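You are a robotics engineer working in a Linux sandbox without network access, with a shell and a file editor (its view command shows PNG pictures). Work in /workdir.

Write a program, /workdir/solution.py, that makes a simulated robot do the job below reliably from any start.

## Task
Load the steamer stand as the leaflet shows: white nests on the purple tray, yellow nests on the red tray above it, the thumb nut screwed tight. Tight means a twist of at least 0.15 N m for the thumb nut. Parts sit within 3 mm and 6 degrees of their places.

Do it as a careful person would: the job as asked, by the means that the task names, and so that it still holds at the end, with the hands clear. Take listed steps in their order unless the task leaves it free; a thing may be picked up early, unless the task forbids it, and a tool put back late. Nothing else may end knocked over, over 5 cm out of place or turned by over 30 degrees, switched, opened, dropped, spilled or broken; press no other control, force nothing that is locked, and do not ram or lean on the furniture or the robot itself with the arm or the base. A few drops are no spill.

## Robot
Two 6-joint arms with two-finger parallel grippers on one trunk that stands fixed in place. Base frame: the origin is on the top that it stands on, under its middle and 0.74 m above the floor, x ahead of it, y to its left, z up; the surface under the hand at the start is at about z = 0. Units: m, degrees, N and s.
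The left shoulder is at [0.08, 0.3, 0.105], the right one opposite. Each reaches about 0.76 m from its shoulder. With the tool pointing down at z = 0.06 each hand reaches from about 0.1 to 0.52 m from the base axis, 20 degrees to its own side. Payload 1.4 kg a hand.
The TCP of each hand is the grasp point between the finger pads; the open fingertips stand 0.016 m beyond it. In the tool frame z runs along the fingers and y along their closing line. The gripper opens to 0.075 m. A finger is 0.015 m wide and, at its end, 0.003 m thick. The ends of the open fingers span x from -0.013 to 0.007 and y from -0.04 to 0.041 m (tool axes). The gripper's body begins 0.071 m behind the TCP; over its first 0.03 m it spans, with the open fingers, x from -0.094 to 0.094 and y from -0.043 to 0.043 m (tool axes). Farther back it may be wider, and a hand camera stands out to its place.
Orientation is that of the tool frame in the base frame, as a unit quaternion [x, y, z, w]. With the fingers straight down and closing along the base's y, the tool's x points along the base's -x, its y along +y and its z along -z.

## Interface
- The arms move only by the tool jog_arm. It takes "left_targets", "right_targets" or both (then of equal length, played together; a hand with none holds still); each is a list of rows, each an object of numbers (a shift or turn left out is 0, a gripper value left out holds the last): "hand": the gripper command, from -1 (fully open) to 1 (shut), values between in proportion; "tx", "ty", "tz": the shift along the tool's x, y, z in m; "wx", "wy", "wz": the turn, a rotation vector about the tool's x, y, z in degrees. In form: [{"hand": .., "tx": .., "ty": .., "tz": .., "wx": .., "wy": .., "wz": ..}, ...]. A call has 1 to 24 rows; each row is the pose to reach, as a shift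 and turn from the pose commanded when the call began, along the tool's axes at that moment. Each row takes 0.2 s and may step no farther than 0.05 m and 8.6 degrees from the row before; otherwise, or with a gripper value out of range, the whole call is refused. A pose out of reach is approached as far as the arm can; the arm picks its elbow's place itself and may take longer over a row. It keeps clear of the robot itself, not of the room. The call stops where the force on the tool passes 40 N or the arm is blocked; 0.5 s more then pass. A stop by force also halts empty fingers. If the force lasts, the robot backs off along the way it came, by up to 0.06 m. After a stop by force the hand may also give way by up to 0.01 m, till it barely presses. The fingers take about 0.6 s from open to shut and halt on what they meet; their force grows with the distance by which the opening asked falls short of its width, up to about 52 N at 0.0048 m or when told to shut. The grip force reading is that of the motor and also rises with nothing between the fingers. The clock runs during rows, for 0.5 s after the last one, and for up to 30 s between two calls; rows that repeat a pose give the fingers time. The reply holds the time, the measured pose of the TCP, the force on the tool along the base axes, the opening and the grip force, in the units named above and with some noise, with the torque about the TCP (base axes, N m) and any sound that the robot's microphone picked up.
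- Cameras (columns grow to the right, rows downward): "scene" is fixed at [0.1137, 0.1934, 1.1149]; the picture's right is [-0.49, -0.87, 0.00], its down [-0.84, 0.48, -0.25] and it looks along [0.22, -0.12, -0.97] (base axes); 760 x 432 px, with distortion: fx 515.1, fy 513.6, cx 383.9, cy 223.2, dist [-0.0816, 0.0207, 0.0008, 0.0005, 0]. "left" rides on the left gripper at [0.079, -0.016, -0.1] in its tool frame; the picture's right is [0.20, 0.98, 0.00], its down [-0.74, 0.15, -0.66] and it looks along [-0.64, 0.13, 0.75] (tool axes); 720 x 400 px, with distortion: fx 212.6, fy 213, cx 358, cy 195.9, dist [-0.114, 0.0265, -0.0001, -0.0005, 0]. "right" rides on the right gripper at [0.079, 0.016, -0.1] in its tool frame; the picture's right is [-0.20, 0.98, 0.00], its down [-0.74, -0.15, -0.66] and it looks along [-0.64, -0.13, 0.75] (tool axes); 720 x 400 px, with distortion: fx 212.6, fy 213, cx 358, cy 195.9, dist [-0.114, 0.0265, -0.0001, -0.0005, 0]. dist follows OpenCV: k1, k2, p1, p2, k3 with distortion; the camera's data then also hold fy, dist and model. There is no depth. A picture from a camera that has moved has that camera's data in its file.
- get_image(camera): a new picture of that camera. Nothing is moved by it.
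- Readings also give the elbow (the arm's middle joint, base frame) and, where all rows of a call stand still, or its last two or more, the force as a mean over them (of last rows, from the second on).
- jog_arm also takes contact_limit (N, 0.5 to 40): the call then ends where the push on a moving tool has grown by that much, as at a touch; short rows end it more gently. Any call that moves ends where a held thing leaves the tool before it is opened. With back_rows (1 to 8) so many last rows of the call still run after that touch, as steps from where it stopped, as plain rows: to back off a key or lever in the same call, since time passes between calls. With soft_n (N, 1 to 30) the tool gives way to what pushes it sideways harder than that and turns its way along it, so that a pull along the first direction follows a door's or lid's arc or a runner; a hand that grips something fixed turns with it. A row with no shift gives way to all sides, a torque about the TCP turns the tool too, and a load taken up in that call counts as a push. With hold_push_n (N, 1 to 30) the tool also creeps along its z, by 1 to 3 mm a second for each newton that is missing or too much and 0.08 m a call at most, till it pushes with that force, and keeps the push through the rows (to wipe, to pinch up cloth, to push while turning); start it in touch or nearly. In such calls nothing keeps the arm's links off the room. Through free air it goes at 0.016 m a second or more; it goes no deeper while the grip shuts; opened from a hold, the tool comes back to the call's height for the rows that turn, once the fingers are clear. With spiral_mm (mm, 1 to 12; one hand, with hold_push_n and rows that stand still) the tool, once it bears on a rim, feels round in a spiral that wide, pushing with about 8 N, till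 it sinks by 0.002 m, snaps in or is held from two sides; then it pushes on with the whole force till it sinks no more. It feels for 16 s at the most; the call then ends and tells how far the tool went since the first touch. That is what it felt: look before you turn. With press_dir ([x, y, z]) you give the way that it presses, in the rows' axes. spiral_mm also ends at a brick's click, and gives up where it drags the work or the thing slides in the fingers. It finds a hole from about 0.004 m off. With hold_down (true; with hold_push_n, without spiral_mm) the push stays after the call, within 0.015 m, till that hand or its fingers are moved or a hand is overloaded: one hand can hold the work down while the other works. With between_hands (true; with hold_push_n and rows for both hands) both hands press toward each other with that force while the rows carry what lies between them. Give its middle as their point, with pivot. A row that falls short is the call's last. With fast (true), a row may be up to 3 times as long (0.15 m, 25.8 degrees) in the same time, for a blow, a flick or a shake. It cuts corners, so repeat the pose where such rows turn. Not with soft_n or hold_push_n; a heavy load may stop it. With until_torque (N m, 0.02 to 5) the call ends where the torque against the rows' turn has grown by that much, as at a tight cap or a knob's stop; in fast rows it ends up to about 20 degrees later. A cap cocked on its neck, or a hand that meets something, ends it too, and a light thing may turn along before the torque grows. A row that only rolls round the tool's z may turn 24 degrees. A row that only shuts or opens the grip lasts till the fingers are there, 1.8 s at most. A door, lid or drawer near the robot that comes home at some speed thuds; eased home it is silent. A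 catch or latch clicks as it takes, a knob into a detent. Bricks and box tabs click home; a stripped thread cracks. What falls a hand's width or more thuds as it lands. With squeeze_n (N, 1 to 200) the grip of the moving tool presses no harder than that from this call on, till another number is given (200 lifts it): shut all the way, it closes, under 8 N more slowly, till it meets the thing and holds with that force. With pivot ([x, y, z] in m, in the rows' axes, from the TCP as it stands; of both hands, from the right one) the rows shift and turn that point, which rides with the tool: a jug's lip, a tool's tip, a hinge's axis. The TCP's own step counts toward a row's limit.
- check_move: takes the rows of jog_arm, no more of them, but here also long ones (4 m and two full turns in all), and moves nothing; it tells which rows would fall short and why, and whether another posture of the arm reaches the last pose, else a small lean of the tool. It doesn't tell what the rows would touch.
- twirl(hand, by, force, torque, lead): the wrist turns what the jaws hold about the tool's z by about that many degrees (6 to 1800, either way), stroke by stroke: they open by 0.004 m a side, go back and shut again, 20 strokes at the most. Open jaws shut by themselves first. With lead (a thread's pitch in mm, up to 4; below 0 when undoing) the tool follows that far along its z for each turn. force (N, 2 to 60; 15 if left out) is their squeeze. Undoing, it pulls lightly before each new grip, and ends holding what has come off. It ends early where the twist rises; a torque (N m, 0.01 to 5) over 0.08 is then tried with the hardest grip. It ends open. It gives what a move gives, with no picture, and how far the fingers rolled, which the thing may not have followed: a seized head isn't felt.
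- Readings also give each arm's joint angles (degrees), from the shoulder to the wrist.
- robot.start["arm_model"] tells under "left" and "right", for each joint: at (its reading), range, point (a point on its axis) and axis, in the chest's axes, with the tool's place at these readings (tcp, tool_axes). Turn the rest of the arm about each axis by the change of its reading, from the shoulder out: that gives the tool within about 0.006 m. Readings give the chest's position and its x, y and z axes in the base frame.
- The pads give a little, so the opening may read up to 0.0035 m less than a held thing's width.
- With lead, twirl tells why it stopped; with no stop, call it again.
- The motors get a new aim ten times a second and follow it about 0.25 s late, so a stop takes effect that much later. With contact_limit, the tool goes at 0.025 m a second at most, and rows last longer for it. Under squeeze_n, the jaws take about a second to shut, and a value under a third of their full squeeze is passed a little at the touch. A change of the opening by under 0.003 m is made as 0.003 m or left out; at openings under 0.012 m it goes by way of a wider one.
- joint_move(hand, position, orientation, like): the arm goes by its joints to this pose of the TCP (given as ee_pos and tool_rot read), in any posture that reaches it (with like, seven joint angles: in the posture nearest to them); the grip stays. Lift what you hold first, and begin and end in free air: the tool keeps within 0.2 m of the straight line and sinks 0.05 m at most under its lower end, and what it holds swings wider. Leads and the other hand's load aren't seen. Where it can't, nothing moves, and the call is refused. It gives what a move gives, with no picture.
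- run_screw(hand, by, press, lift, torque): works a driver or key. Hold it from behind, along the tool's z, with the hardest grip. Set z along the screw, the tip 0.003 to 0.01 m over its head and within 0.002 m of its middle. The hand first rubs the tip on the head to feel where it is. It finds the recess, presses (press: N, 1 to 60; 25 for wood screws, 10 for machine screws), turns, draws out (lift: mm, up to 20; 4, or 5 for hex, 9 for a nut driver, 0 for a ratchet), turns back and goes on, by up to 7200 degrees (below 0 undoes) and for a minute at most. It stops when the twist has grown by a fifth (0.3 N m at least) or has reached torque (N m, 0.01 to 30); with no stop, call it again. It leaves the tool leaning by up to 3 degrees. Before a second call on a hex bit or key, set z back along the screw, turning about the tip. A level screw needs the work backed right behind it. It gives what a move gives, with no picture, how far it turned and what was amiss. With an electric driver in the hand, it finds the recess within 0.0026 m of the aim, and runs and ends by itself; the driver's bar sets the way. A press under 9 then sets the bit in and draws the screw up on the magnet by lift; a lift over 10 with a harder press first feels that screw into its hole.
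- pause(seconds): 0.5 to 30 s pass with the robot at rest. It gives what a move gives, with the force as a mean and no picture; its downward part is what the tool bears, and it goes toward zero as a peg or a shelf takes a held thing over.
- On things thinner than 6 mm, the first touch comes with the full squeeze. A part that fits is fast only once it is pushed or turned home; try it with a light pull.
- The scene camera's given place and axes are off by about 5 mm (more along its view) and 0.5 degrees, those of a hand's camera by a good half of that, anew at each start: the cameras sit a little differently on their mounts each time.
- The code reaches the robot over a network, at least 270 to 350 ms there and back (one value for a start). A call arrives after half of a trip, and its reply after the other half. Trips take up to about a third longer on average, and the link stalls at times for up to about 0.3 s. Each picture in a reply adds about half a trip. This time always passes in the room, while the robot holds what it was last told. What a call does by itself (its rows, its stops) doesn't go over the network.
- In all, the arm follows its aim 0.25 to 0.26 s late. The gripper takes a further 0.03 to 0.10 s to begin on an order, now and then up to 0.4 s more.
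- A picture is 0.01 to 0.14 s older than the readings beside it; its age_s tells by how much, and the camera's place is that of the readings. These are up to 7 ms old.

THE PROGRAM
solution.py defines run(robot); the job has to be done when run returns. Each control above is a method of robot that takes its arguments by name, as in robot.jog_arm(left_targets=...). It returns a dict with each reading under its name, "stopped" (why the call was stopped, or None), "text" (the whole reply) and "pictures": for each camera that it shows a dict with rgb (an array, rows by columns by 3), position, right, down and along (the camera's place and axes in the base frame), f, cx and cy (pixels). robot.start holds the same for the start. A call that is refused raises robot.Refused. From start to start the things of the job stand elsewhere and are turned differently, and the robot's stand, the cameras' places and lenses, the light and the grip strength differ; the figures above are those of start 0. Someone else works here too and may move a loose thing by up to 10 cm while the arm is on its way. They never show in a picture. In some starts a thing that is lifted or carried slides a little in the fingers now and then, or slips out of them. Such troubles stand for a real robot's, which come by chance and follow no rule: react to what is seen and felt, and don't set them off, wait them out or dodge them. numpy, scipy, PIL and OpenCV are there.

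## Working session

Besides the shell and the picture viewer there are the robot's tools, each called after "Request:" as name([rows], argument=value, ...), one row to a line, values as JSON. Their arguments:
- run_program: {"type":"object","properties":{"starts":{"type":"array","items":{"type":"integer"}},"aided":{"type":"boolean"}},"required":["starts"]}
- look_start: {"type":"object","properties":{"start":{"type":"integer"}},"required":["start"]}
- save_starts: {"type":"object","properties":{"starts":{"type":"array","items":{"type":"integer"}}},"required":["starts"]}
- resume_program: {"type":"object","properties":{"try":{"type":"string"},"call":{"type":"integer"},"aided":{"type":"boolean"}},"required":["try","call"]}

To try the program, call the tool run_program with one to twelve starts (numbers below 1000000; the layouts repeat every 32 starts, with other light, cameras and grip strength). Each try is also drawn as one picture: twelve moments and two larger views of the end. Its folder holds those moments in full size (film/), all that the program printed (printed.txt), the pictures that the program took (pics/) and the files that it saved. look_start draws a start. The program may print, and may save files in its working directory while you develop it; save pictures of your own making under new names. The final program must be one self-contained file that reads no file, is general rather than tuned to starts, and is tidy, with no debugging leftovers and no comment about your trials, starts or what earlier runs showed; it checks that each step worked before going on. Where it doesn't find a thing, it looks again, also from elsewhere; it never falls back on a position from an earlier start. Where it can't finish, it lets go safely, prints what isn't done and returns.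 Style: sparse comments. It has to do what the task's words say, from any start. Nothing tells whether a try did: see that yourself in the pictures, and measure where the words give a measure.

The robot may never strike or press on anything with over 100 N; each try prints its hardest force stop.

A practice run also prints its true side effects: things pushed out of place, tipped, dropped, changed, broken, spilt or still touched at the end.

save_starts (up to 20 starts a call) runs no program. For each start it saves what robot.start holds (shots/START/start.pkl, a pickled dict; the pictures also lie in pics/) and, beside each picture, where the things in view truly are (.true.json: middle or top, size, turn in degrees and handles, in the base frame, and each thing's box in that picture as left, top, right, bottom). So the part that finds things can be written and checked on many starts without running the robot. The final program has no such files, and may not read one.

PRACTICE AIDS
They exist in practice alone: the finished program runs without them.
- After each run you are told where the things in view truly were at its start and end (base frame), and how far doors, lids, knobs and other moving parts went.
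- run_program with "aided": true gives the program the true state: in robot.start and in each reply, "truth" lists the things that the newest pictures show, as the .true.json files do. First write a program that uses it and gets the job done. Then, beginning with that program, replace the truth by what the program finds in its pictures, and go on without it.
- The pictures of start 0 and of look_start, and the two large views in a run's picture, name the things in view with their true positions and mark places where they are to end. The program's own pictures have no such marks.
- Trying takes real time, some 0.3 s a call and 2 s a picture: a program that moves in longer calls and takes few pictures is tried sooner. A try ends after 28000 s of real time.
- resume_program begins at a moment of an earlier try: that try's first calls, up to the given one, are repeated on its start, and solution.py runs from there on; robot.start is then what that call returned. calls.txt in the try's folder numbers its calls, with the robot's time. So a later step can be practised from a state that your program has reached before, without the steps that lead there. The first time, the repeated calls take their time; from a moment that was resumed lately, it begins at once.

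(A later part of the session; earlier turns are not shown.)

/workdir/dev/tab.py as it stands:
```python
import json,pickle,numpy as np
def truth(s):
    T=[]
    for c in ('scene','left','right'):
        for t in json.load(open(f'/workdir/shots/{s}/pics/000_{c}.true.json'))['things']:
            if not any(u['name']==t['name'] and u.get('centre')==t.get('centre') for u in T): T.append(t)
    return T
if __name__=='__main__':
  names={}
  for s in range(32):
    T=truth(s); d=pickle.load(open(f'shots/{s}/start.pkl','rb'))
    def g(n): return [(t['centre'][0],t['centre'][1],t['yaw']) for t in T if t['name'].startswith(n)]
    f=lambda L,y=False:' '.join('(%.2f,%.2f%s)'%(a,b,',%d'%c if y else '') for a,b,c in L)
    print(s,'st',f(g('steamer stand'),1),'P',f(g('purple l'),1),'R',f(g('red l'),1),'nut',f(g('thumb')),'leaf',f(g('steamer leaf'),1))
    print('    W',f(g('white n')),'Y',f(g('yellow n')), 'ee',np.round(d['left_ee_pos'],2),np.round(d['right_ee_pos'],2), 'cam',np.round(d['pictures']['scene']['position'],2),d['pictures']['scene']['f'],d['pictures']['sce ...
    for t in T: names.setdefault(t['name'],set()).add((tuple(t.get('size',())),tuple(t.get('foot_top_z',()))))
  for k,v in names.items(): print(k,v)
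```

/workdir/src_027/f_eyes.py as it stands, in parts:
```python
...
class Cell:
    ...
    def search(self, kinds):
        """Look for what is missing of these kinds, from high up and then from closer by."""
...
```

```bash
cd /workdir && cat src/i_nut.py src/j_job.py; cat dev/debug.py; cat dev/build.py
```

```text
# ---------------------------------------------------------------- the thumb nut

NUT_OPENING = GRIPS['nut'][3]


class Screwer(Handler):
    """The arms cannot point straight down at the stud, so a tilted hand swings round it, stroke by stroke."""

    def seat_nut(self, arm, seat):
        nut, tray = arm.load, seat.base
        turn = self.best_turn(arm, seat)

        def goal(height, aside=np.zeros(3)):
            return motion(aside) @ raised(seat.pose @ turn @ inverse(nut.held), height - seat.height)

        tray.mark = None
        self.check_hold(arm, self.approach(arm, tray, inverse(tray.pose) @ goal(STUD_Z + .018)))
        for aside in SEARCH:
            arm.hover(goal(STUD_Z - .001, aside), .008)
            self.check_hold(arm, self.confirm(arm, tray, .005))
            if self.start_on_stud(arm, goal(STUD_Z - .001, aside)):
                break
        else:
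            raise Trouble('the thumb nut does not go over the stud')
        arm.glide(goal(THREAD_Z - .002), .02, free=False)
        arm.rest()
        self.let_go(arm, .002)
        seat.offset, nut.seat = raised(seat.offset, THREAD_Z - seat.height), seat
        self.stack.append(nut)
        self.nut_gap(self.confirm(arm, tray, .005))
        arm.glide(raised(arm.tool(), .02), width=NUT_OPENING)

    def nut_gap(self, view):
        """How far the nut stands above the red tray's hub."""
        nut = self.all_of('nut')[0]
        fit = view.fit('nut', nut.pose, np.array([.0007, .0007, .003, DEG, DEG, .001]), (4, 3, 2, 2))
        if fit.good(.5, 20):
            nut.seat.offset[2, 3] = max(TRAY_H, (inverse(nut.seat.base.pose) @ view.pose @ fit.pose)[2, 3])
            self.update()
        note('gap', fit.found, fit.sought, '%.2f' % (((inverse(nut.seat.base.pose) @ view.pose @ fit.pose)[2, 3] - TRAY_H) * 1000), against_truth(self, nut), against_truth(self, self.top()))  #D
        return nut.seat.offset[2, 3] - TRAY_H

    def nut_grasp(self, heading, tilt):
        return upright(self.all_of('nut')[0].place) @ grip_pose('nut', heading, tilt)

    def best_swing(self):
        """The arm, tilt and first heading that give the longest clockwise stroke, and its angle."""
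        nut, options = self.all_of('nut')[0], []
        for arm in self.arms.values():
            headings = bearing_of(nut.place - arm.base) + np.arange(80, -81, -5) * DEG
            tilts = TILTS[TILTS > 17 * DEG]
            costs = self.rate(arm, self.nut_grasp(headings, tilts[:, None]), .004, NUT_OPENING + .006, [nut, self.top()])
            for tilt, row in zip(tilts, costs):
                fine = row < 1.6 + 5 * (1 - np.cos(tilt))
                for first, last in np.flatnonzero(np.diff(np.r_[0, fine, 0])).reshape(-1, 2):
                    if last - first > 6:
                        options.append((arm, tilt, headings[first], headings[first] - headings[last - 1]))
        if not options:
            raise Trouble('no hand can turn the thumb nut')
        return max(options, key=lambda option: option[3] - option[1])

    def swing(self, arm, start, angle, speed, **options):
        """Turn the tool from the pose `start` round the stud."""
        axis = self.top().place
        turns = upright(axis, np.linspace(0, angle, 3 + int(abs(angle) / (2 * DEG)))) @ motion(-axis)
        path, reached = arm.solve(turns @ start, margin=DEG)
        if not reached.all():
            raise OutOfReach(f'the {arm.name} arm cannot swing round the stud')
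        arm.follow(path, speed, **options)

    def stroke(self, arm, tilt, heading, angle, speed, torque):
        """Take the nut from `heading` and turn it. Gives whether the twist rose to `torque`, and the gap before."""
        nut, here = self.all_of('nut')[0], heading_of(arm.tool())
        self.swing(arm, self.nut_grasp(here, tilt), wrap(heading - here), .22)
        gap = self.nut_gap(self.confirm(arm, self.top(), .006))
        arm.settle(self.nut_grasp(heading, tilt), PAD, (.0015, .002, 2 * DEG), tries=2)
        arm.grip(0, 30)
        if arm.width < 2 * NUT_R - .006:
            self.lose(nut)
            raise Trouble('the thumb nut is not on the stud')
        resisted = False
        try:
            self.swing(arm, raised(arm.tool(), .002 * np.sign(angle)), angle, speed, free=False, until_torque=torque)
        except Resisted:
            resisted = True
        note('stroke', 'width %.1f' % (arm.width * 1000), 'turned %.0f' % (wrap(heading_of(arm.tool()) - heading) / DEG), resisted, arm.reply[arm.name + '_moment'], arm.reply[arm.name + '_ft_force'], against_truth(self, nut))  #D
        arm.grip(NUT_OPENING)
        if arm.adrift:
            arm.find_aim()
        return resisted, gap

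    def tighten(self):
        """Run the nut down in quick strokes, then twist it slowly to twice the torque that counts as tight."""
        tray = self.top()
        arm, tilt, heading, angle = self.best_swing()
        note('swing', arm.name, np.array([tilt, heading, angle]) / DEG)  #D
        middle = heading - angle / 2
        self.approach(arm, tray, inverse(tray.pose) @ raised(self.nut_grasp(middle, tilt), .025), NUT_OPENING)
        arm.glide(self.nut_grasp(middle, tilt))
        for _ in range(int(3600 * DEG / angle)):
            snug, gap = self.stroke(arm, tilt, heading, -angle, .2, .2)
            if snug and gap > .0025:
                print('the thumb nut binds before it is down; turning it back')
                self.stroke(arm, tilt, heading - angle, angle, .2, .4)
            elif snug and self.stroke(arm, tilt, middle + 12 * DEG, -24 * DEG, .042, .3)[0]:
                self.tight = True
                return arm.glide(raised(arm.tool(), .025))
        raise Trouble('the thumb nut does not come tight')


# ---------------------------------------------------------------- the job

ORDER = ('purple', 'white', 'red', 'yellow', 'nut')


class Job(Screwer):
    """The steps in the leaflet's order, each tried again when it goes wrong."""

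    def __init__(self, robot):
        super().__init__(robot)
        self.ready = self.tight = self.checked = False

    def left_to_do(self):
        return [kind for kind in ORDER if sum(part.kind == kind for part in self.stack) < WANTED[kind]]

    def still_holds(self, arm):
        part = arm.load
        if part is not None and arm.width < GRIPS[part.kind][1] - .005:
            print(f'the {NAMES[part.kind]} has slipped out of the hand')
            self.lose(part)
            arm.load = None
        return arm.load is not None

    def back_off(self, arm):
        """After a trouble, draw the hand up from whatever it is near."""
        if arm.adrift:
            arm.call('pause', seconds=1.)
            arm.aim = arm.q.copy()
        self.update()
        holds, here = self.still_holds(arm), arm.tool()
        rise = .04 * (here[2, 3] < .19 and self.room.clearance(arm, arm.q[None])[0] < .02)
        if holds and arm.load.is_tray and norm((here[:3, 3] - self.top().place)[:2]) < .03:
            rise = STUD_Z + .012 - arm.load.place[2]
        if not holds and arm.width < WIDE_OPEN - .02:
            arm.grip(arm.width + .012)
        if arm.own_gap(arm.q, arm.hand()) < .02:
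            out = polar(heading_of(here))
            out *= np.sign(out @ (here[:3, 3] - arm.base))
            arm.send(arm.line(motion(.025 * out + .02 * UP) @ here, 6)[1:] + arm.aim - arm.q)
        if arm.adrift:
            arm.find_aim()
        if rise > .003:
            try:
                arm.glide(raised(arm.tool(), rise), .04, free=False)
            except OutOfReach:
                arm.glide_shoulder(arm.lowered(arm.q, np.zeros(3), here[2, 3] + rise)[1])

    def recover(self):
        """Get both hands empty and clear, and see how things stand."""
        for arm in self.arms.values():
            self.back_off(arm)
        for arm in self.arms.values():
            self.put_aside(arm)
        self.take_stock()

    def put_aside(self, arm):
        part = arm.load
        if part is None:
            return
        self.find_hold(arm, self.look(arm))
        for seat in self.table_seats(part, part.home):
            grips = upright(np.zeros(3), TURNS) @ inverse(part.held)
            if np.isfinite(self.place_costs(arm, part.kind, seat, grips).min()):
                return self.set_down(arm, seat)
        raise Trouble(f'there is no place to put the {NAMES[part.kind]} down')

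    def get_ready(self):
        """Find the parts and calibrate both arms on the trays, which must stay put meanwhile."""
        self.survey.clear()
        self.parts.clear()
        self.search(LARGE)
        for arm in self.arms.values():
            self.calibrate(arm)
        self.take_stock()
        note('misses', len(self.survey.marks), (self.survey.misses() * 1000).round(1))  #D
        if np.sort(self.survey.misses())[-2] > .005:
            raise Moved('something has moved while the arms were calibrated')
        self.ready = True

    def choose(self, kind):
        self.search(['stand', kind])
        for _ in range(4):
            arm, part, grip, seat = kind in ('purple', 'red') and self.make_room() or self.plan(kind)
            if seat.base and part.is_tray:
                self.study_stand(arm)
                if self.left_to_do()[0] != kind:
                    raise Trouble('a nest is out of its ring')
                arm, part, grip, seat = self.plan(kind)
            try:
                part.home = part.place * [1, 1, 0]
                self.pick(arm, part, grip)
                return arm, seat
            except (Moved, OutOfReach):
                if arm.load is not None:
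                    raise
                self.back_off(arm)
        raise Trouble(f'the {NAMES[kind]} keeps moving')

    def carry(self):
        """Bring the next part to its seat, or to where the other hand can take it."""
        arm, seat = self.choose(self.left_to_do()[0])
        if seat.base is None:
            self.set_down(arm, seat)
        elif arm.load.is_tray:
            self.seat_tray(arm, seat)
        else:
            put = self.seat_nut if arm.load.kind == 'nut' else self.seat_nest
            try:
                put(arm, seat)
            except Moved:
                self.back_off(arm)
                if arm.load is not None:
                    put(arm, seat)

    def check(self):
        """Look over the finished stand once more, and take the hands away."""
        self.study_stand(min(self.arms.values(), key=lambda arm: norm(arm.tool()[:3, 3] - self.top().place)))
        for arm in self.arms.values():
            self.park(arm)
        self.checked = not self.left_to_do()

    def work(self):
        troubles = 0
        for _ in range(70):
            try:
                if troubles:
                    self.recover()
                elif not self.ready:
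                    self.rise()
                if not self.ready:
                    self.get_ready()
                elif self.left_to_do():
                    self.carry()
                elif not self.tight:
                    self.tighten()
                else:
                    self.check()
                troubles = 0
                self.mishaps.clear()
                checkpoint(self, '%02d' % (len(self.stack) + self.tight))  #D
            except (Trouble, np.linalg.LinAlgError) as trouble:
                print(trouble)
                note('TROUBLE', trouble, traceback.format_exc().splitlines()[-7:-2:2])  #D
                troubles += 1
                self.mishaps += [(arm, arm.q) for arm in self.arms.values()] * (not isinstance(trouble, Moved))
            if self.checked or troubles == 8:
                return

    def give_up(self):
        """Put down what is held and take the hands away, as far as that can be done."""
        for arm in self.arms.values():
            for step in (self.back_off, self.put_aside, self.park):
                try:
                    step(arm)
                except Trouble as trouble:
                    print(trouble)
        undone = [f'the {NAMES[kind]} is not in place' for kind in self.left_to_do()]
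        undone += ['the thumb nut is not tight'] * (not self.tight)
        print('Not done: ' + ('; '.join(undone) or 'the last look at the stand'))


def run(robot):
    job = Job(robot)
    try:
        job.work()
    finally:
        if job.checked:
            print('The stand is loaded and the thumb nut is tight.')
        else:
            job.give_up()


# ---- development only
import pickle, time, os, sys, traceback
np.set_printoptions(suppress=True, linewidth=200, precision=2)
DEV = {'truth': {}, 'log': [], 'notes': [], 'moves': [], 't': 0.}
TRUE_NAMES = {'white': 'white n', 'yellow': 'yellow n', 'nut': 'thumb', 'stand': 'steamer stand', 'purple': 'purple l', 'red': 'red l'}


def note(*words):
    DEV['notes'].append('%6.1f #%d ' % (DEV['t'], len(DEV['log'])) + ' '.join(str(w) for w in words))


def true_of(kind, place):
    L = [t for t in DEV['truth'].get('now', []) if t['name'].startswith(TRUE_NAMES[kind])]
    return min(L, key=lambda t: norm(np.array(t['centre'])[:2] - place[:2])) if L else None


def against_truth(cell, part):
    t = true_of(part.kind, part.place)
    if t is None:
        return ''
    h = SHAPES[part.kind][-1][1] / 2
    return 'TRUE %s err %s yaw %.0f/%.0f tilt %s' % (t['centre'], (apply(part.pose, h * UP) - t['centre']) * 1000, t['yaw'], yaw_of(part.pose) / DEG, t.get('tilt'))


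class Spy:
    def __init__(self, robot):
        self.inner, self.start, self.Refused = robot, robot.start, robot.Refused

    def __getattr__(self, name):
        if name.startswith('__') or name == 'inner':

        def call(**k):
            r = getattr(self.inner, name)(**k)
            DEV['t'] = r.get('t', DEV['t'])
            if r.get('truth'):
                DEV['truth']['now'] = r['truth']
            slim = dict(r)
            if r.get('pictures'):
                slim['pictures'] = {c: {**p, 'rgb': cv2.imencode('.png', p['rgb'])[1]} for c, p in r['pictures'].items()}
            DEV['log'].append((name, k, slim))
            extra = {a: b for a, b in r.items() if not a.startswith(('left_', 'right_', 'chest', 'left joints', 'right joints')) and a not in ('text', 'truth', 'pictures', 't', 'taken') and b}
            if extra:
                note('  !', name, extra)
            return r
        return call


def checkpoint(cell, name):
    robots = cell.robot
    cell.robot = None
    for arm in cell.arms.values():
        arm.robot = None
    pickle.dump(dump_state(cell), open('state_%s.pkl' % name, 'wb'))
    cell.robot = robots
    for arm in cell.arms.values():
        arm.robot = robots
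    note('CHECKPOINT', name, 'after call', len(DEV['log']))


class Keeper(pickle.Pickler):
    def reducer_override(self, obj):
        if isinstance(obj, type) and globals().get(obj.__name__) is obj and obj.__name__ in KEPT:
            return (eval, ('__import__("builtins").KEPT_CLASSES["%s"]' % obj.__name__,))
        return NotImplemented


KEPT = ('Screwer', 'Planner', 'Handler', 'Seat', 'Arm', 'Cell', 'Job', 'Part', 'Mark', 'Survey', 'Room', 'View', 'Fit')


def dump_state(cell):
    import io
    f = io.BytesIO()
    Keeper(f).dump(cell)
    return f.getvalue()


def restore(path, robot):
    import builtins
    builtins.KEPT_CLASSES = {k: globals().get(k) for k in KEPT}
    cell = pickle.loads(pickle.load(open(path, 'rb')))
    cell.robot = robot
    for arm in cell.arms.values():
        arm.robot = robot
    return cell


def spied(body):
    def run(robot):
        spy = Spy(robot)
        try:
            body(spy)
        except BaseException:
            note(traceback.format_exc())
            print(traceback.format_exc()[-200:])
        open('notes.txt', 'w').write('\n'.join(DEV['notes']) + '\n')
        pickle.dump(DEV['moves'], open('moves.pkl', 'wb'))
        pickle.dump((robot.start, DEV['log']), open('log.pkl', 'wb'))
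    return run
import glob,sys,re
src=''.join(open(f).read() for f in sorted(glob.glob('/workdir/src/[a-y]_*.py')))
if sys.argv[1]=='final':
    src=''.join(l for l in src.splitlines(True) if not l.rstrip().endswith('#D'))
else:
    src+=open('/workdir/dev/debug.py').read()
    if sys.argv[1]!='dev': src+='\n\n'+open(sys.argv[1]).read()
    src+='\n\nrun = spied(run)\n'
open('/workdir/solution.py','w').write(src); compile(src,'solution.py','exec')
```

```bash
cd /workdir && grep -n "" runs/027_start201/notes.txt | awk -F'#' '{split($2,a," "); if (a[1]>=270 && a[1]<=345) print}' | cut -c1-260; cat dev/pics.py; cat dev/score.py
```

```text
361: 558.0 #270    settle [ 0.27  0.97 -0.   -0.04 -0.18  0.28]
362: 559.7 #271    settle [-0.38  1.5  -0.   -0.13 -0.16  0.56]
363: 561.4 #272    settle [-0.45  0.48 -0.   -0.12 -0.14  0.51]
364: 563.8 #273 lowered [ 0.15 -0.28  0.44] [-1.8, -0.5, 0.4]
365: 567.0 #276 match right purple 70 71 [-0.17 -0.42  0.19] [ 0.24 -0.17  0.16] True
366: 567.0 #276 measured right purple off 0.5 from 0.15 mark 13 TRUE [0.344, -0.186, 0.057] err [ 7.6  -2.11  0.23] yaw -95/-5 tilt 0
367: 567.0 #276 NEST 67 71 [ 0.16 -0.53  0.09] lean 0.5 TRUE [0.403, -0.191, 0.047] err [ 6.33 -2.65 -0.08] yaw 68/-5 tilt 0 TRUE [0.344, -0.186, 0.057] err [ 7.6  -2.11  0.23] yaw -95/-5 tilt 0
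368: 567.0 #276 CHECKPOINT 04 after call 276
369: 567.0 #276 plan white [[3.6]] [[7.9]] 0 0
370: 567.0 #276 chosen white left tilt 50 cost 3.6 [0.65 0.04 0.  ] -> [ 0.36 -0.13  0.04]
371: 567.0 #276 travel right 131 gap 27.9
372: 573.5 #277 travel left 160 gap 18.3
373: 582.3 #280 match left white 88 90 [-2.54  1.57  1.75] [ 0.1   0.34 -0.  ] True
374: 582.3 #280 measured left white off 3.1 from 0.19 mark 14 TRUE [0.636, 0.047, 0.009] err [11.36 -7.54  0.11] yaw 177/-0 tilt 0
375: 582.3 #280 travel left 13 gap 23.0
376: 585.1 #282 match left white 84 90 [-0.46  1.24  0.26] [ 0.1   0.59 -0.  ] True
377: 585.1 #282 measured left white off 1.3 from 0.15 mark 14 TRUE [0.636, 0.047, 0.009] err [10.61 -6.48  0.2 ] yaw 177/-0 tilt 0
378: 587.5 #284 match left white 80 90 [ 0.25  0.91 -0.24] [-0.2   1.54 -0.  ] True
379: 587.5 #284 measured left white off 0.9 from 0.14 mark 14 TRUE [0.636, 0.047, 0.009] err [10.62 -6.07  0.25] yaw 177/-0 tilt 0
380: 589.7 #286 match left white 64 90 [ 2.08 -0.06 -0.85] [-0.38  1.75 -0.  ] True
381: 589.7 #286 measured left white off 2.1 from 0.14 mark 14 TRUE [0.636, 0.047, 0.009] err [10.97 -5.94  0.28] yaw 177/-0 tilt 0
382: 589.7 #286    settle [ 0.8   0.32 -0.34 -0.02 -0.04  0.05]
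383: 592.6 #287 gripped white width 55.3 6.4
384: 592.6 #288 hold white [43] 76 [0.16 0.77 0.  ] [-0.02  0.1  -0.  ]
385: 592.6 #288    held TRUE [0.635, 0.046, 0.009] err [12.36 -5.14  0.21] yaw 176/-20 tilt 0 lean 0.2 pad [-1.38 -0.77 15.73]
386: 595.1 #290 hold white [40, 20, 11] 76 [0.02 0.27 0.18] [-0.01 -0.03  0.  ]
387: 595.1 #290    held TRUE [0.635, 0.046, 0.039] err [11.29 -5.5   0.74] yaw 176/-21 tilt 0 lean 0.6 pad [-1.4  -1.05 15.55]
388: 595.1 #290 travel left 57 gap 22.2
389: 599.6 #292 match left purple 91 123 [-1.28 -0.98  0.35] [-0.65 -0.14 -0.71] True
390: 599.6 #292 measured left purple off 1.6 from 0.22 mark 15 TRUE [0.344, -0.186, 0.057] err [ 5.99 -3.04  0.06] yaw -95/-6 tilt 0
391: 599.6 #292 travel left 10 gap 21.8
392: 602.6 #294 match left purple 83 111 [ 1.11 -0.02  0.45] [-0.38  0.01  0.16] True
393: 602.6 #294 measured left purple off 1.1 from 0.20 mark 15 TRUE [0.344, -0.186, 0.057] err [ 6.43 -3.3   0.11] yaw -95/-6 tilt 0
394: 602.6 #294 hold white [37, 24, 26] 75 [ 0.02 -1.15  0.11] [ 0.15  0.01 -0.  ]
395: 602.6 #294 hold white [56, 22, 23] 79 [ 8.93 -0.95 -2.92] [-0.67  2.87 -0.  ]
396: 602.6 #294    held TRUE [0.348, -0.127, 0.073] err [  9.15 -13.29  -2.95] yaw 116/-81 tilt 0 lean 3.4 pad [-11.77  -0.38  18.21]
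397: 605.8 #296 match left purple 17 61 [-3.98  6.83  1.38] [-0.8   0.02 -3.01] False
398: 605.8 #296 hold white [74, 74, 8] 81 [ 0.    0.98 -0.17] [-0.05 -0.03  0.  ]
399: 605.8 #296    held TRUE [0.346, -0.118, 0.056] err [ 10.03 -13.7   -2.22] yaw 116/-81 tilt 4 lean 0.9 pad [-11.76  -1.38  18.39]
400: 605.8 #296    settle [ 2.12 -1.11 -0.    0.03 -0.13  0.07]
401: 608.0 #297    settle [ 0.98 -1.36 -0.   -0.04  0.04  0.13]
402: 609.7 #298    settle [ 1.39 -1.15 -0.   -0.04  0.04  0.13]
403: 611.3 #299    settle [-0.91  1.48 -0.    0.16  0.16  0.1 ]
404: 613.0 #300    settle [ 1.32 -0.32 -0.    0.03  0.05  0.17]
405: 614.6 #301    settle [ 0.2  -0.12 -0.   -0.05  0.36  0.51]
406: 622.0 #304 lowered [ 1.44 -1.54  3.27] [-2.0, 1.1, -0.3]
407: 623.6 #306 match left purple 24 75 [-2.99  4.29  0.78] [-0.59 -0.04 -1.49] False
408: 623.6 #306 hold white [71, 74, 7] 82 [-0.   -0.02  0.33] [ 0.03 -0.02 -0.  ]
409: 623.6 #306    held TRUE [0.347, -0.118, 0.058] err [  9.42 -13.46  -2.65] yaw 116/-81 tilt 4 lean 1.0 pad [-11.75  -1.36  18.07]
410: 623.6 #306    settle [ 1.42 -1.9  -0.   -0.07 -0.01  0.05]
411: 625.9 #307    settle [ 0.08  1.13 -0.    0.05  0.13  0.05]
412: 627.5 #308    settle [ 0.68  0.37 -0.    0.03  0.15  0.14]
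413: 634.8 #311 lowered [ 1.56 -2.13  3.54] [-0.8, 0.9, 0.7]
414: 636.5 #313 match left purple 30 102 [-2.48  4.42  0.61] [-0.24  0.1  -1.5 ] False
415: 636.5 #313 hold white [72, 72, 14] 80 [-0.   -0.77  0.3 ] [ 0.08  0.03 -0.  ]
416: 636.5 #313    held TRUE [0.348, -0.119, 0.061] err [  8.87 -13.87  -1.98] yaw 116/-81 tilt 4 lean 1.6 pad [-11.75  -0.56  17.76]
417: 636.5 #313    settle [ 0.88  0.43 -0.    0.03  0.02 -0.02]
418: 644.4 #316 lowered [ 0.02 -2.22  3.56] [0.4, 0.9, 0.3]
419: 647.7 #319 match left purple 56 76 [-0.23 -0.45 -0.39] [ 0.07 -0.06  0.26] True
420: 647.7 #319 measured left purple off 0.5 from 0.21 mark 15 TRUE [0.344, -0.186, 0.057] err [ 6.33 -3.35  0.06] yaw -95/-6 tilt 0
421: 647.7 #319 NEST 27 90 [ 1.56  0.25 -0.07] lean 2.4 TRUE [0.348, -0.121, 0.05] err [  8.47 -10.71  -3.4 ] yaw 113/-6 tilt 6 TRUE [0.344, -0.186, 0.057] err [ 6.33 -3.35  0.06] yaw -95/-6 tilt 0
422: 647.7 #319 CHECKPOINT 05 after call 319
423: 647.7 #319 plan red [[2.6]] [[8.3]] 0 0
424: 647.7 #319 chosen red right tilt 20 cost 2.6 [ 0.14 -0.51  0.  ] -> [ 0.35 -0.19  0.08]
425: 647.7 #319 travel left 169 gap 14.1
426: 660.3 #321 travel right 126 gap 43.4
427: 666.3 #324 match right purple 51 52 [ 1.26  0.37 -0.29] [0.23 0.03 0.29] True
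428: 666.3 #324 measured right purple off 1.3 from 0.22 mark 16 TRUE [0.344, -0.186, 0.057] err [ 7.6  -3.17 -0.05] yaw -95/-6 tilt 0
429: 666.3 #324 NEST 32 32 [ 0.97  0.7  -0.01] lean 0.0 TRUE [0.287, -0.18, 0.047] err [ 6.9  -3.32 -0.35] yaw 131/-6 tilt 0 TRUE [0.344, -0.186, 0.057] err [ 7.6  -3.17 -0.05] yaw -95/-6 tilt 0
430: 666.3 #324 NEST 87 87 [ 0.13 -0.48  0.07] lean 0.2 TRUE [0.34, -0.244, 0.047] err [ 5.75 -2.87 -0.36] yaw -174/-6 tilt 0 TRUE [0.344, -0.186, 0.057] err [ 7.6  -3.17 -0.05] yaw -95/-6 tilt 0
431: 666.3 #324 NEST 75 75 [ 0.5  -0.24  0.08] lean 0.3 TRUE [0.403, -0.191, 0.047] err [ 6.31 -4.02 -0.35] yaw 68/-6 tilt 0 TRUE [0.344, -0.186, 0.057] err [ 7.6  -3.17 -0.05] yaw -95/-6 tilt 0
432: 666.3 #324 NEST 34 39 [-0.62  6.79  0.15] lean 0.2 TRUE [0.348, -0.121, 0.05] err [  9.45 -10.47  -3.34] yaw 113/-6 tilt 6 TRUE [0.344, -0.186, 0.057] err [ 7.6  -3.17 -0.05] yaw -95/-6 tilt 0
433: 666.3 #324 travel right 9 gap 43.7
434: 670.7 #327 match right purple 57 57 [-0.25  0.19 -0.01] [0.11 0.21 0.01] True
435: 670.7 #327 measured right purple off 0.3 from 0.22 mark 16 TRUE [0.344, -0.186, 0.057] err [ 7.53 -3.07 -0.06] yaw -95/-6 tilt 0
436: 670.7 #327 NEST 47 54 [ 0.66  0.46 -0.06] lean 0.2 TRUE [0.287, -0.18, 0.047] err [ 6.82 -3.23 -0.35] yaw 131/-6 tilt 0 TRUE [0.344, -0.186, 0.057] err [ 7.53 -3.07 -0.06] yaw -95/-6 tilt 0
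437: 670.7 #327 NEST 66 66 [-0.02 -0.35  0.08] lean 0.1 TRUE [0.34, -0.244, 0.047] err [ 5.68 -2.78 -0.37] yaw -174/-6 tilt 0 TRUE [0.344, -0.186, 0.057] err [ 7.53 -3.07 -0.06] yaw -95/-6 tilt 0
438: 670.7 #327 NEST 87 90 [ 0.35 -0.04  0.1 ] lean 0.3 TRUE [0.403, -0.191, 0.047] err [ 6.23 -3.91 -0.37] yaw 68/-6 tilt 0 TRUE [0.344, -0.186, 0.057] err [ 7.53 -3.07 -0.06] yaw -95/-6 tilt 0
439: 670.7 #327 NEST 16 25 [-2.57  1.82 -0.02] lean 0.0 TRUE [0.348, -0.121, 0.05] err [  9.37 -10.37  -3.35] yaw 113/-6 tilt 6 TRUE [0.344, -0.186, 0.057] err [ 7.53 -3.07 -0.06] yaw -95/-6 tilt 0
440: 670.7 #327 plan red [[2.5]] [[8.2]] 0 0
441: 670.7 #327 chosen red right tilt 20 cost 2.5 [ 0.14 -0.51  0.  ] -> [ 0.35 -0.19  0.08]
442: 670.7 #327 travel right 93 gap 28.6
443: 675.5 #329 match right red 253 284 [-1.    0.2  -0.46] [ 0.36  0.07 -0.28] True
444: 675.5 #329 measured right red off 1.0 from 0.23 mark 3 TRUE [0.14, -0.513, 0.025] err [ 0.9  -0.41  0.18] yaw 172/81 tilt 0
445: 675.5 #329 travel right 20 gap 28.7
446: 678.4 #331 match right red 237 269 [-0.1   0.02  0.37] [ 0.07 -0.01 -0.07] True
447: 678.4 #331 measured right red off 0.1 from 0.20 mark 3 TRUE [0.14, -0.513, 0.025] err [ 0.86 -0.41  0.19] yaw 172/81 tilt 0
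448: 680.8 #333 match right red 219 261 [ 0.06 -0.26  0.43] [ 0.05  0.14 -0.05] True
449: 680.8 #333 measured right red off 0.3 from 0.18 mark 3 TRUE [0.14, -0.513, 0.025] err [ 0.89 -0.43  0.21] yaw 172/81 tilt 0
450: 683.2 #335 match right red 216 251 [0.05 0.05 0.33] [ 0.03 -0.02 -0.07] True
451: 683.2 #335 measured right red off 0.1 from 0.16 mark 3 TRUE [0.14, -0.513, 0.025] err [ 0.86 -0.42  0.22] yaw 172/81 tilt 0
452: 683.2 #335    settle [ 1.05 -1.65  0.04 -0.03  0.    0.04]
453: 685.4 #336    settle [-0.78  0.24 -0.08  0.03  0.29 -0.  ]
454: 688.5 #337 gripped red width 26.0 30.6
455: 690.7 #339 hold red [215, 215, 42] 244 [-1.41 -1.43  0.27] [ 0.11  0.03 -0.01]
456: 690.7 #339    held TRUE [0.141, -0.513, 0.061] err [ 1.47 -0.25  0.24] yaw 172/81 tilt 1 lean 0.5 pad [ 0.96  1.36 41.82]
457: 690.7 #339 travel right 110 gap 12.5
458: 700.3 #341 travel left 150 gap 45.2
459: 711.7 #345 match left purple 48 69 [0.22 0.79 0.61] [ 0.15 -0.58  0.09] True
460: 711.7 #345 measured left purple off 0.8 from 0.37 mark 16 TRUE [0.344, -0.186, 0.057] err [ 7.53 -2.95 -0.03] yaw -95/-6 tilt 0
import pickle,sys,cv2,numpy as np
# usage: pics.py run:call run:call ...   (call = #n of notes)
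ims=[];L={}
for a in sys.argv[1:]:
    r,n=a.split(':')
    if r not in L: L[r]=pickle.load(open(f'/workdir/runs/{r}/log.pkl','rb'))[1]
    for n in n.split(','):
        name,k,rep=L[r][int(n)-1]
        cam=k['camera']; im=cv2.imdecode(rep['pictures'][cam]['rgb'],1)[...,::-1]
        if cam!='scene': im=cv2.rotate(im,cv2.ROTATE_180)[:,110:610]
        im=cv2.resize(im,(500,400)) if cam!='scene' else cv2.copyMakeBorder(cv2.resize(im,(500,284),interpolation=cv2.INTER_AREA),0,116,0,0,0)
        im=im.copy(); cv2.putText(im,f'{r} #{n}',(5,20),0,.6,(0,255,0),2); ims.append(im)
while len(ims)%3: ims.append(0*ims[0])
cv2.imwrite('/workdir/dev/m1.png',np.vstack([np.hstack(ims[i:i+3]) for i in range(0,len(ims),3)]))
import pickle,glob,sys,numpy as np,re
# true end state from the logged truth (aided runs): each pocket's last seen nest
for d in sorted(glob.glob('/workdir/runs/%s_*'%sys.argv[1])):
    st,L=pickle.load(open(d+'/log.pkl','rb'))
    last={}
    for i,(n,k,r) in enumerate(L):
        T=r.get('truth') or []
        for tray,nest,z in (('purple l','white n',.047),('red l','yellow n',.097)):
            t=[x for x in T if x['name'].startswith(tray) and x['centre'][2]>.05 and x['centre'][2]<z+.012]
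            if not t: continue
            t=t[0]; last[tray]=t
            for x in T:
                if x['name'].startswith(nest) and abs(x['centre'][2]-z)<.008 and np.hypot(*np.subtract(x['centre'],t['centre'])[:2])<.1:
                    a=np.radians(t['yaw']+np.arange(4)*90); P=np.array(t['centre'][:2])+.058*np.c_[np.cos(a),np.sin(a)]
                    dd=np.linalg.norm(P-x['centre'][:2],axis=1); last[nest,int(dd.argmin())]=(dd.min()*1000,(x['centre'][2]-z)*1000,x['tilt'],i+1)
        for x in T:
            if x['name'].startswith('thumb'): last['nut']=x
    out=[]
    for nest in('white n','yellow n'):
        for j in range(4):
            v=last.get((nest,j)); out.append('MISSING' if v is None else ('%.0f'%v[0] if v[0]<2.6 and abs(v[1])<1.5 and v[2]<3 else 'BAD(%.1f z%.0f t%d #%d)'%v))
        out.append('|')
    N=open(d+'/notes.txt').read()
    print(d.split('/')[-1],' '.join(out),'tray tilts',[last.get(k,{}).get('tilt') for k in('purple l','red l')],'nut z',last['nut']['centre'][2],'stud tries',N.count('on stud'),'lowered',N.count('lowered'),'troubles',re.findall(r'(#\d+) TROUBLE',N))
```

```bash
cd /workdir && python dev/pics.py 027_start201:290,294,296,319,324,327
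```

```text
(no output)
```

View /workdir/dev/m1.png

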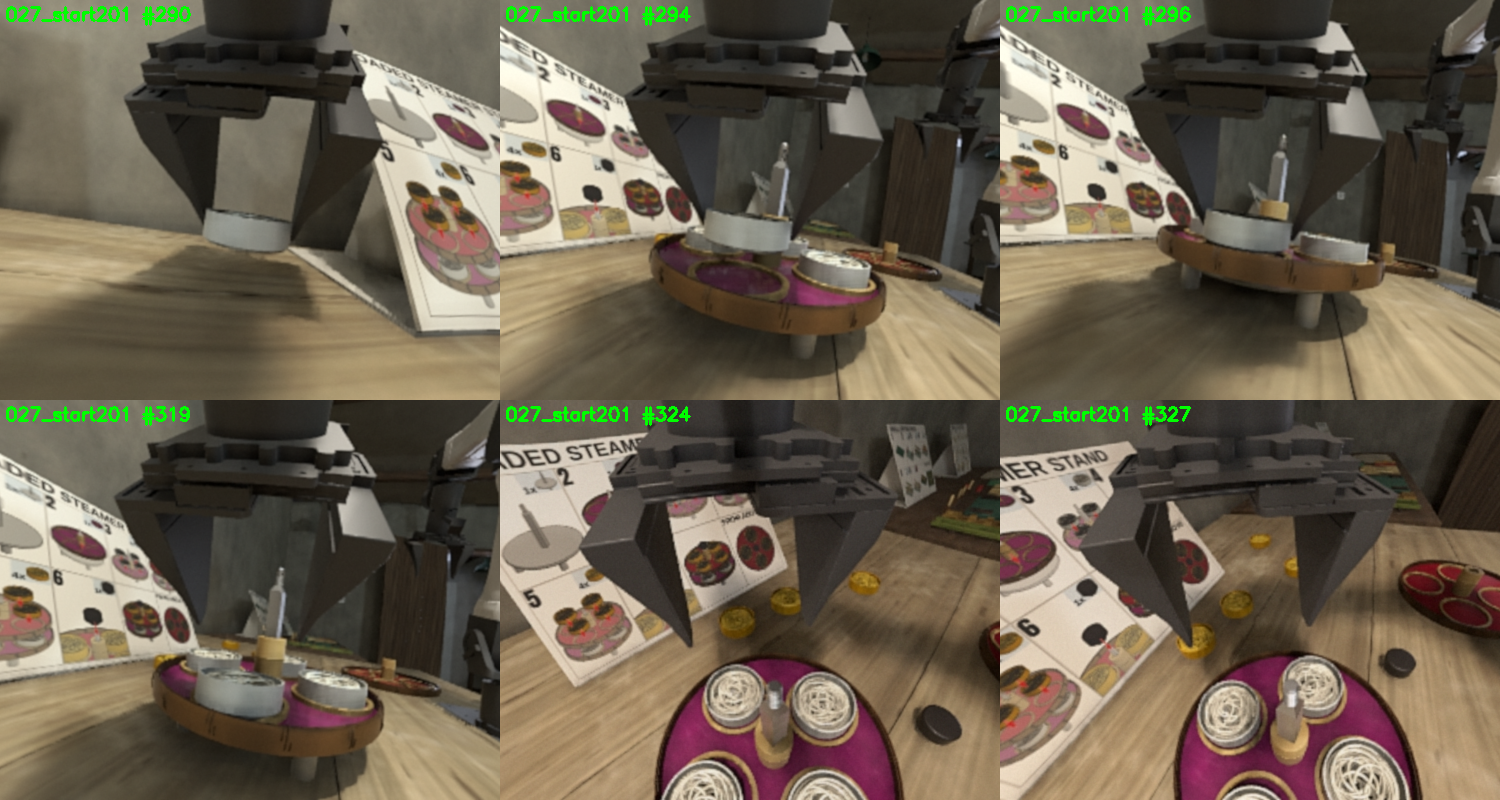

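```bash
cd /workdir && for k in white yellow nut purple red; do echo -n "$k: "; grep -h "chosen $k" runs/02[67]_*/notes.txt | grep -v "0.  \]$" | awk '{print $7}' | sort -n | uniq -c | awk '{printf "%s:%s ", $2, $1}'; echo; done; echo; grep -l "slipped" runs/*/printed.txt | while read f; do echo $f $(grep slipped $f); done; echo; grep -h "NEST" runs/027_*/notes.txt | awk '{r=$4/($5+1e-9); b=int(r*10); n[b]++} END {for (i=0;i<=10;i++) print i/10, n[i]}'; ls runs | wc -l
```

```text
white: -10:4 -5:6 0:13 5:17 10:9 15:12 20:1 30:19 35:12 40:5 45:1 50:2 
yellow: -10:2 0:4 5:15 10:11 15:14 20:12 25:9 30:13 35:11 40:6 45:2 50:4 
nut: -15:3 -10:2 -5:1 5:1 10:6 15:6 20:1 25:3 30:4 35:4 40:1 45:3 
purple: 35:19 40:29 
red: 15:8 20:30 25:7 30:3 

runs/020_start6/printed.txt the yellow nest has slipped out of the hand
runs/026_start150/printed.txt the thumb nut has slipped out of the hand
runs/027_start192/printed.txt the yellow nest has slipped out of the hand

0 2
0.1 
0.2 1
0.3 
0.4 2
0.5 9
0.6 27
0.7 56
0.8 76
0.9 139
1 
79
```

```bash
cd /workdir && cat dev/replay.py dev/lib.py dev/v2.py dev/sub.py; ls dev
```

```text
# replay(run, upto) -> (namespace, job): runs the run's own solution.py on its logged replies
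import pickle, cv2, numpy as np, sys
class Done(BaseException): pass
class Replay:
    class Refused(Exception): pass
    def __init__(s, run, upto):
        s.start, s.log = pickle.load(open(f'/workdir/runs/{run}/log.pkl', 'rb')); s.n, s.upto = 0, min(upto, len(s.log))
    def __getattr__(s, name):
        if name.startswith('__'): raise AttributeError(name)
        def call(**k):
            if s.n >= s.upto: raise Done()
            n, kk, r = s.log[s.n]
            if n != name:
                if name == 'joint_move': raise s.Refused('replayed')
                print('diverged at', s.n, name, n); raise Done()
            s.n += 1
            r = dict(r)
            if r.get('pictures'): r['pictures'] = {c: {**p, 'rgb': cv2.imdecode(p['rgb'], 1)} for c, p in r['pictures'].items()}
            return r
        return call
def replay(run, upto, current=False):
    ns = {'__name__': 'sol'}
    exec(compile(open('/workdir/solution.py' if current else f'/workdir/runs/{run}/solution.py').read(), 'sol', 'exec'), ns)
    ns['checkpoint'] = lambda *a: None
    job = ns['Job'](ns['Spy'](Replay(run, upto)))
    try: job.work()
    except Done: pass
    return ns, job
def chartpic(ns, job, view):
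    MX, MY = ns['MAP_X'], ns['MAP_Y']
    rgb, valid = view.plan(MX, MY, 0); im = rgb.clip(0, 255).astype(np.uint8)[..., ::-1].copy(); im[~valid] //= 3
    cells = ns['vec'](MX[:, None], MY, 0)
    im = cv2.resize(im, None, fx=2, fy=2)
    for m, c in ((job.room.clutter < 0, (255, 0, 0)), (job.room.leaflet_gap(cells) < 0, (0, 0, 255))):
        cs, _ = cv2.findContours(cv2.resize(m.astype(np.uint8), None, fx=2, fy=2), cv2.RETR_LIST, cv2.CHAIN_APPROX_NONE); cv2.drawContours(im, cs, -1, c, 1)
    for p in job.parts:
        cv2.circle(im, (int((p.place[1] - MY[0]) * 400), int((p.place[0] - MX[0]) * 400)), int(p.radius * 400), (0, 255, 0), 1)
    return cv2.rotate(im, cv2.ROTATE_180)
import glob,pickle,json,sys,time
for f in sorted(glob.glob('/workdir/src/[a-y]_*.py')): exec(compile(open(f).read(),f,'exec'))
exec(open('/workdir/dev/debug.py').read())
class Fake:
    def __init__(s,start): s.start=start
def overlay(view,curves,box=None,k=3,pad=12,flip=None):
    im=cv2.resize(view.rgb[...,::-1].clip(0,255).astype(np.uint8),None,fx=k,fy=k,interpolation=cv2.INTER_CUBIC)
    U=[view.pixels(P) for P in curves]
    for uv in U:
        for u in uv: cv2.circle(im,tuple(np.round((u+.5)*k-.5).astype(int).tolist()),1,(0,255,0),-1)
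    if box is None: U=np.vstack(U); box=np.r_[U.min(0)-pad,U.max(0)+pad]
    b=(np.clip(box,0,2000)*k).astype(int); im=im[b[1]:b[3],b[0]:b[2]]
    return cv2.rotate(im,cv2.ROTATE_180) if view.name!='scene' and im.size else im
def sheet(ims,out='/workdir/dev/m1.png',cols=4,size=(400,300)):
    M=np.zeros((-(-len(ims)//cols)*size[1],cols*size[0],3),np.uint8)
    for n,im in enumerate(ims):
        if not im.size: continue
        s=min(size[0]/im.shape[1],size[1]/im.shape[0]); im=cv2.resize(im,(max(1,int(im.shape[1]*s)),max(1,int(im.shape[0]*s))),interpolation=cv2.INTER_AREA if s<1 else cv2.INTER_CUBIC)
        M[n//cols*size[1]:,n%cols*size[0]:][:im.shape[0],:im.shape[1]]=im
    cv2.imwrite(out,M)
def edgepts(view,edges,T): return apply(T,edges(apply(inverse(T),view.pose[:3,3]))[0])
def loadviews(f='/workdir/dev/views.pkl'):
    for s,d,t,w in pickle.load(open(f,'rb')):
        v=View.__new__(View); v.__dict__=d; yield s,v,t,w
exec(open('/workdir/dev/lib.py').read())
sys.path.insert(0,'/workdir/dev')
from tab import truth
import os
ALL=sorted(map(int,os.listdir('/workdir/shots')))
def layout(s):
    T=truth(s)
    for o in ALL:
        if o%32==s%32: T+=[t for t in truth(o) if 'centre' in t and not any(u['name']==t['name'] and norm(np.subtract(u['centre'],t['centre']))<.005 for u in T)]
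    return T
def setup(s):
    st=pickle.load(open(f'/workdir/shots/{s}/start.pkl','rb'))
    c=Job(Fake(st)); T=layout(s)
    for k,n in TRUE_NAMES.items():
        for t in T:
            if t['name'].startswith(n) and not any(norm(p.place[:2]-t['centre'][:2])<.005 for p in c.parts): c.parts.append(Part(k,upright([*t['centre'][:2],0],t['yaw']*DEG)))
    c.room.leaflets=[upright([*t['centre'][:2],0],(t['yaw']+90)*DEG)@motion([-.093,0,0]) for t in T if t['name']=='steamer leaflet']
    cells=vec(MAP_X[:,None],MAP_Y); m=np.zeros(cells.shape[:2],bool)
    for t in T:
        if t['name'] in('plunger cap','plunger peg','stiff dough ball'): m|=norm(cells-t['centre'][:2])<.03
    c.room.clutter=signed_distance(m)
    sides=[p.place[1]+w*p.radius for p in c.parts for w in(-1,1)]+c.span; c.span=[min(sides),max(sides)]
    for arm in c.arms.values(): arm.q=c.raised_posture(arm,arm.side*95*DEG)
    return c
if sys.argv[0].endswith('v2.py'):
  for s in map(int,sys.argv[1:]):
    c=setup(s); out=[]; t0=time.time(); n=0
    try:
      for kind in ('purple','white','red','yellow','nut'):
        while c.loose(kind):
            arm,part,grip,seat=kind in ('purple', 'red') and c.make_room() or c.plan(kind); n+=1
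            tilt=np.arcsin(-grip[2,0])/DEG
            out.append('%s:%s%d(%s)%s'%(part.kind[0],arm.name[0].upper(),round(tilt),DEV['notes'][-1].split('cost ')[1].split()[0],'' if seat.base else '>T'))
            part.pose=seat.pose
            if seat.base: part.seat=seat; c.stack.append(part)
            if n>25: raise Trouble('loop')
      a,tilt,h,ang=c.best_swing(); out.append('swing %s %.0f %.0f'%(a.name[0],tilt/DEG,ang/DEG))
    except Trouble as e: out.append(str(e))
    out+=['['+n.split('hemmed in')[1]+']' for n in DEV['notes'] if 'hemmed' in n]; DEV['notes'].clear()
    print(s,'L%d'%len(c.room.leaflets),len(c.parts),' '.join(out),'%.0fs'%(time.time()-t0),flush=True)
def sub(f,a,b):
    f='/workdir/src/'+f if '/' not in f else f
    s=open(f).read(); assert s.count(a)==1,(f,s.count(a),a); open(f,'w').write(s.replace(a,b))
def between(f,a,b,new):
    f='/workdir/src/'+f if '/' not in f else f
    s=open(f).read(); i=s.index(a); j=s.index(b,i) if b else len(s); open(f,'w').write(s[:i]+new+s[j:])
a1.py
a2.py
a3.py
a4.py
a5.py
a6.py
a7.py
a8.py
a9.py
b1.py
b2.py
base.py
build.py
cov.pkl
debug.py
e1.py
e2.py
e3.py
fits_020_start0.pkl
fits_020_start1.pkl
fits_020_start10.pkl
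fits_020_start15.pkl
fits_020_start2.pkl
fits_020_start21.pkl
fits_020_start4.pkl
fits_020_start5.pkl
fits_020_start6.pkl
fits_020_start7.pkl
fits_020_start8.pkl
fits_020_start9.pkl
kin.py
lib.py
m1.png
m2.png
m3.png
m4.png
mont.py
n.sh
nut_020_start1.pkl
nut_020_start10.pkl
nut_020_start15.pkl
nut_020_start2.pkl
nut_020_start6.pkl
nut_020_start7.pkl
nut_020_start8.pkl
nut_020_start9.pkl
o1.txt
ov.py
pics.py
replay.py
score.py
stocks.pkl
sub.py
t1.py
t10.py
t11.py
t12.py
t13.py
t14.py
t2.pkl
t2.py
t3.py
t4.pkl
t4.py
t5.py
t6.py
t7.py
t8.pkl
t8.py
t9.py
tab.py
trayfit0.py
u1.py
u2.py
u3.py
u4.py
u5.py
u6.py
u7.py
u8.py
v1.py
v2.py
v3.py
views.pkl
vis0.py
w1.pkl
w1.py
w2.py
w3.py
x1.py
x10.py
x2.py
x3.py
x4.py
x5.py
y1.py
y2.py
y3.py
y4.pkl
y4.py
y5.py
y6.py
y7.py
y8.py
z1.py
z2.py
z3.py
z4.py
z5.py
z6.py
```

```bash
cd /workdir && cat > dev/b3.py <<'E'
import glob,re,sys,numpy as np,collections
rows=collections.defaultdict(list)
for r in sys.argv[1:]:
  for d in sorted(glob.glob('/workdir/runs/%s_*'%r)):
    L=open(d+'/notes.txt').read().splitlines(); cur=None
    for l in L:
        m=re.search(r'chosen (\w+) (\w+) tilt (-?\d+).*-> \[(.*)\]',l)
        if m:
            cur=None
            if m[1] in('white','yellow') and float(m[4].split()[2])>0:
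                cur=dict(run=d[-12:],kind=m[1],tilt=int(m[3]),hold=[],low=0,tray=[],nest=None,at=l.split()[1],n=0); rows[cur['tilt']].append(cur)
        elif cur:
            m=re.search(r'hold \w+ \[([\d, ]+)\] (\d+)',l)
            if m: cur['hold'].append(int(m[1].split(',')[0])/max(1,int(m[2])))
            if 'lowered' in l: cur['low']+=1
            m=re.search(r'match \w+ (purple|red) (\d+) (\d+).*(True|False)',l)
            if m: cur['tray'].append(m[4]=='True')
            m=re.search(r'NEST (\d+) (\d+)',l)
            if m and cur['nest'] is None: cur['nest']=(int(m[1]),int(m[2]))
            if 'CHECKPOINT' in l: cur=None
for t in sorted(rows):
    R=rows[t]
    for k in('white','yellow'):
        S=[c for c in R if c['kind']==k and c['hold']]
        if S: print(t,k,len(S),'hold min',np.round(sorted(min(c['hold']) for c in S)[:4],2),'low',sum(c['low']>1 for c in S),'tray miss',sum(not all(c['tray']) for c in S),'nest',np.round(sorted(c['nest'][0]/max(1,c['nest'][1]) for c in S if c['nest'])[:4],2),'sought',sorted(c['nest'][1] for c in S if c['nest'])[:3])
E
python dev/b3.py 026 027
```

```text
-10 white 3 hold min [0.59 0.82 0.83] low 1 tray miss 0 nest [0.93 0.97 1.  ] sought [90, 90, 90]
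-10 yellow 2 hold min [0.79 0.82] low 0 tray miss 0 nest [0.68 0.76] sought [90, 90]
-5 white 6 hold min [0.43 0.69 0.78 0.82] low 1 tray miss 0 nest [0.81 0.9  0.94 0.96] sought [90, 90, 90]
0 white 13 hold min [0.67 0.69 0.72 0.75] low 0 tray miss 0 nest [0.91 0.92 0.94 0.94] sought [90, 90, 90]
0 yellow 4 hold min [0.79 0.79 0.84 0.85] low 0 tray miss 0 nest [0.76 0.79 0.87 0.91] sought [90, 90, 90]
5 white 17 hold min [0.56 0.7  0.72 0.75] low 0 tray miss 0 nest [0.9  0.92 0.92 0.94] sought [90, 90, 90]
5 yellow 15 hold min [0.7  0.72 0.72 0.74] low 1 tray miss 0 nest [0.69 0.71 0.74 0.74] sought [90, 90, 90]
10 white 8 hold min [0.56 0.61 0.71 0.74] low 0 tray miss 0 nest [0.94 0.96 0.96 0.96] sought [73, 90, 90]
10 yellow 11 hold min [0.71 0.76 0.77 0.79] low 0 tray miss 0 nest [0.62 0.68 0.68 0.77] sought [73, 73, 73]
15 white 12 hold min [0.51 0.56 0.64 0.65] low 0 tray miss 0 nest [0.86 0.88 0.91 0.93] sought [64, 67, 68]
15 yellow 12 hold min [0.53 0.61 0.68 0.71] low 0 tray miss 0 nest [0.6  0.6  0.71 0.73] sought [75, 75, 78]
20 white 1 hold min [0.66] low 0 tray miss 0 nest [1.] sought [58]
20 yellow 12 hold min [0.65 0.77 0.77 0.83] low 1 tray miss 1 nest [0.53 0.58 0.58 0.61] sought [62, 73, 74]
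25 yellow 8 hold min [0.55 0.64 0.66 0.72] low 1 tray miss 0 nest [0.49 0.54 0.67 0.7 ] sought [58, 67, 76]
30 white 17 hold min [0.51 0.61 0.67 0.72] low 1 tray miss 2 nest [0.86 0.86 0.87 0.87] sought [53, 90, 90]
30 yellow 13 hold min [0.59 0.59 0.66 0.67] low 0 tray miss 1 nest [0.43 0.63 0.64 0.65] sought [50, 52, 58]
35 white 12 hold min [0.47 0.55 0.59 0.59] low 0 tray miss 2 nest [0.66 0.74 0.77 0.82] sought [52, 52, 90]
35 yellow 11 hold min [0.23 0.54 0.59 0.62] low 0 tray miss 2 nest [0.62 0.66 0.66 0.68] sought [69, 69, 74]
40 white 5 hold min [0.57 0.58 0.59 0.64] low 0 tray miss 0 nest [0.72 0.76 0.8  0.9 ] sought [52, 90, 90]
40 yellow 6 hold min [0.59 0.59 0.63 0.68] low 1 tray miss 0 nest [0.5  0.67 0.73 0.77] sought [52, 52, 52]
45 white 1 hold min [0.57] low 0 tray miss 1 nest [0.83] sought [90]
45 yellow 2 hold min [0.74 0.81] low 0 tray miss 0 nest [0.6  0.73] sought [90, 90]
50 white 2 hold min [0.48 0.49] low 1 tray miss 2 nest [0.3] sought [90]
50 yellow 2 hold min [0.68 0.69] low 0 tray miss 1 nest [0.54 0.67] sought [90, 90]
```

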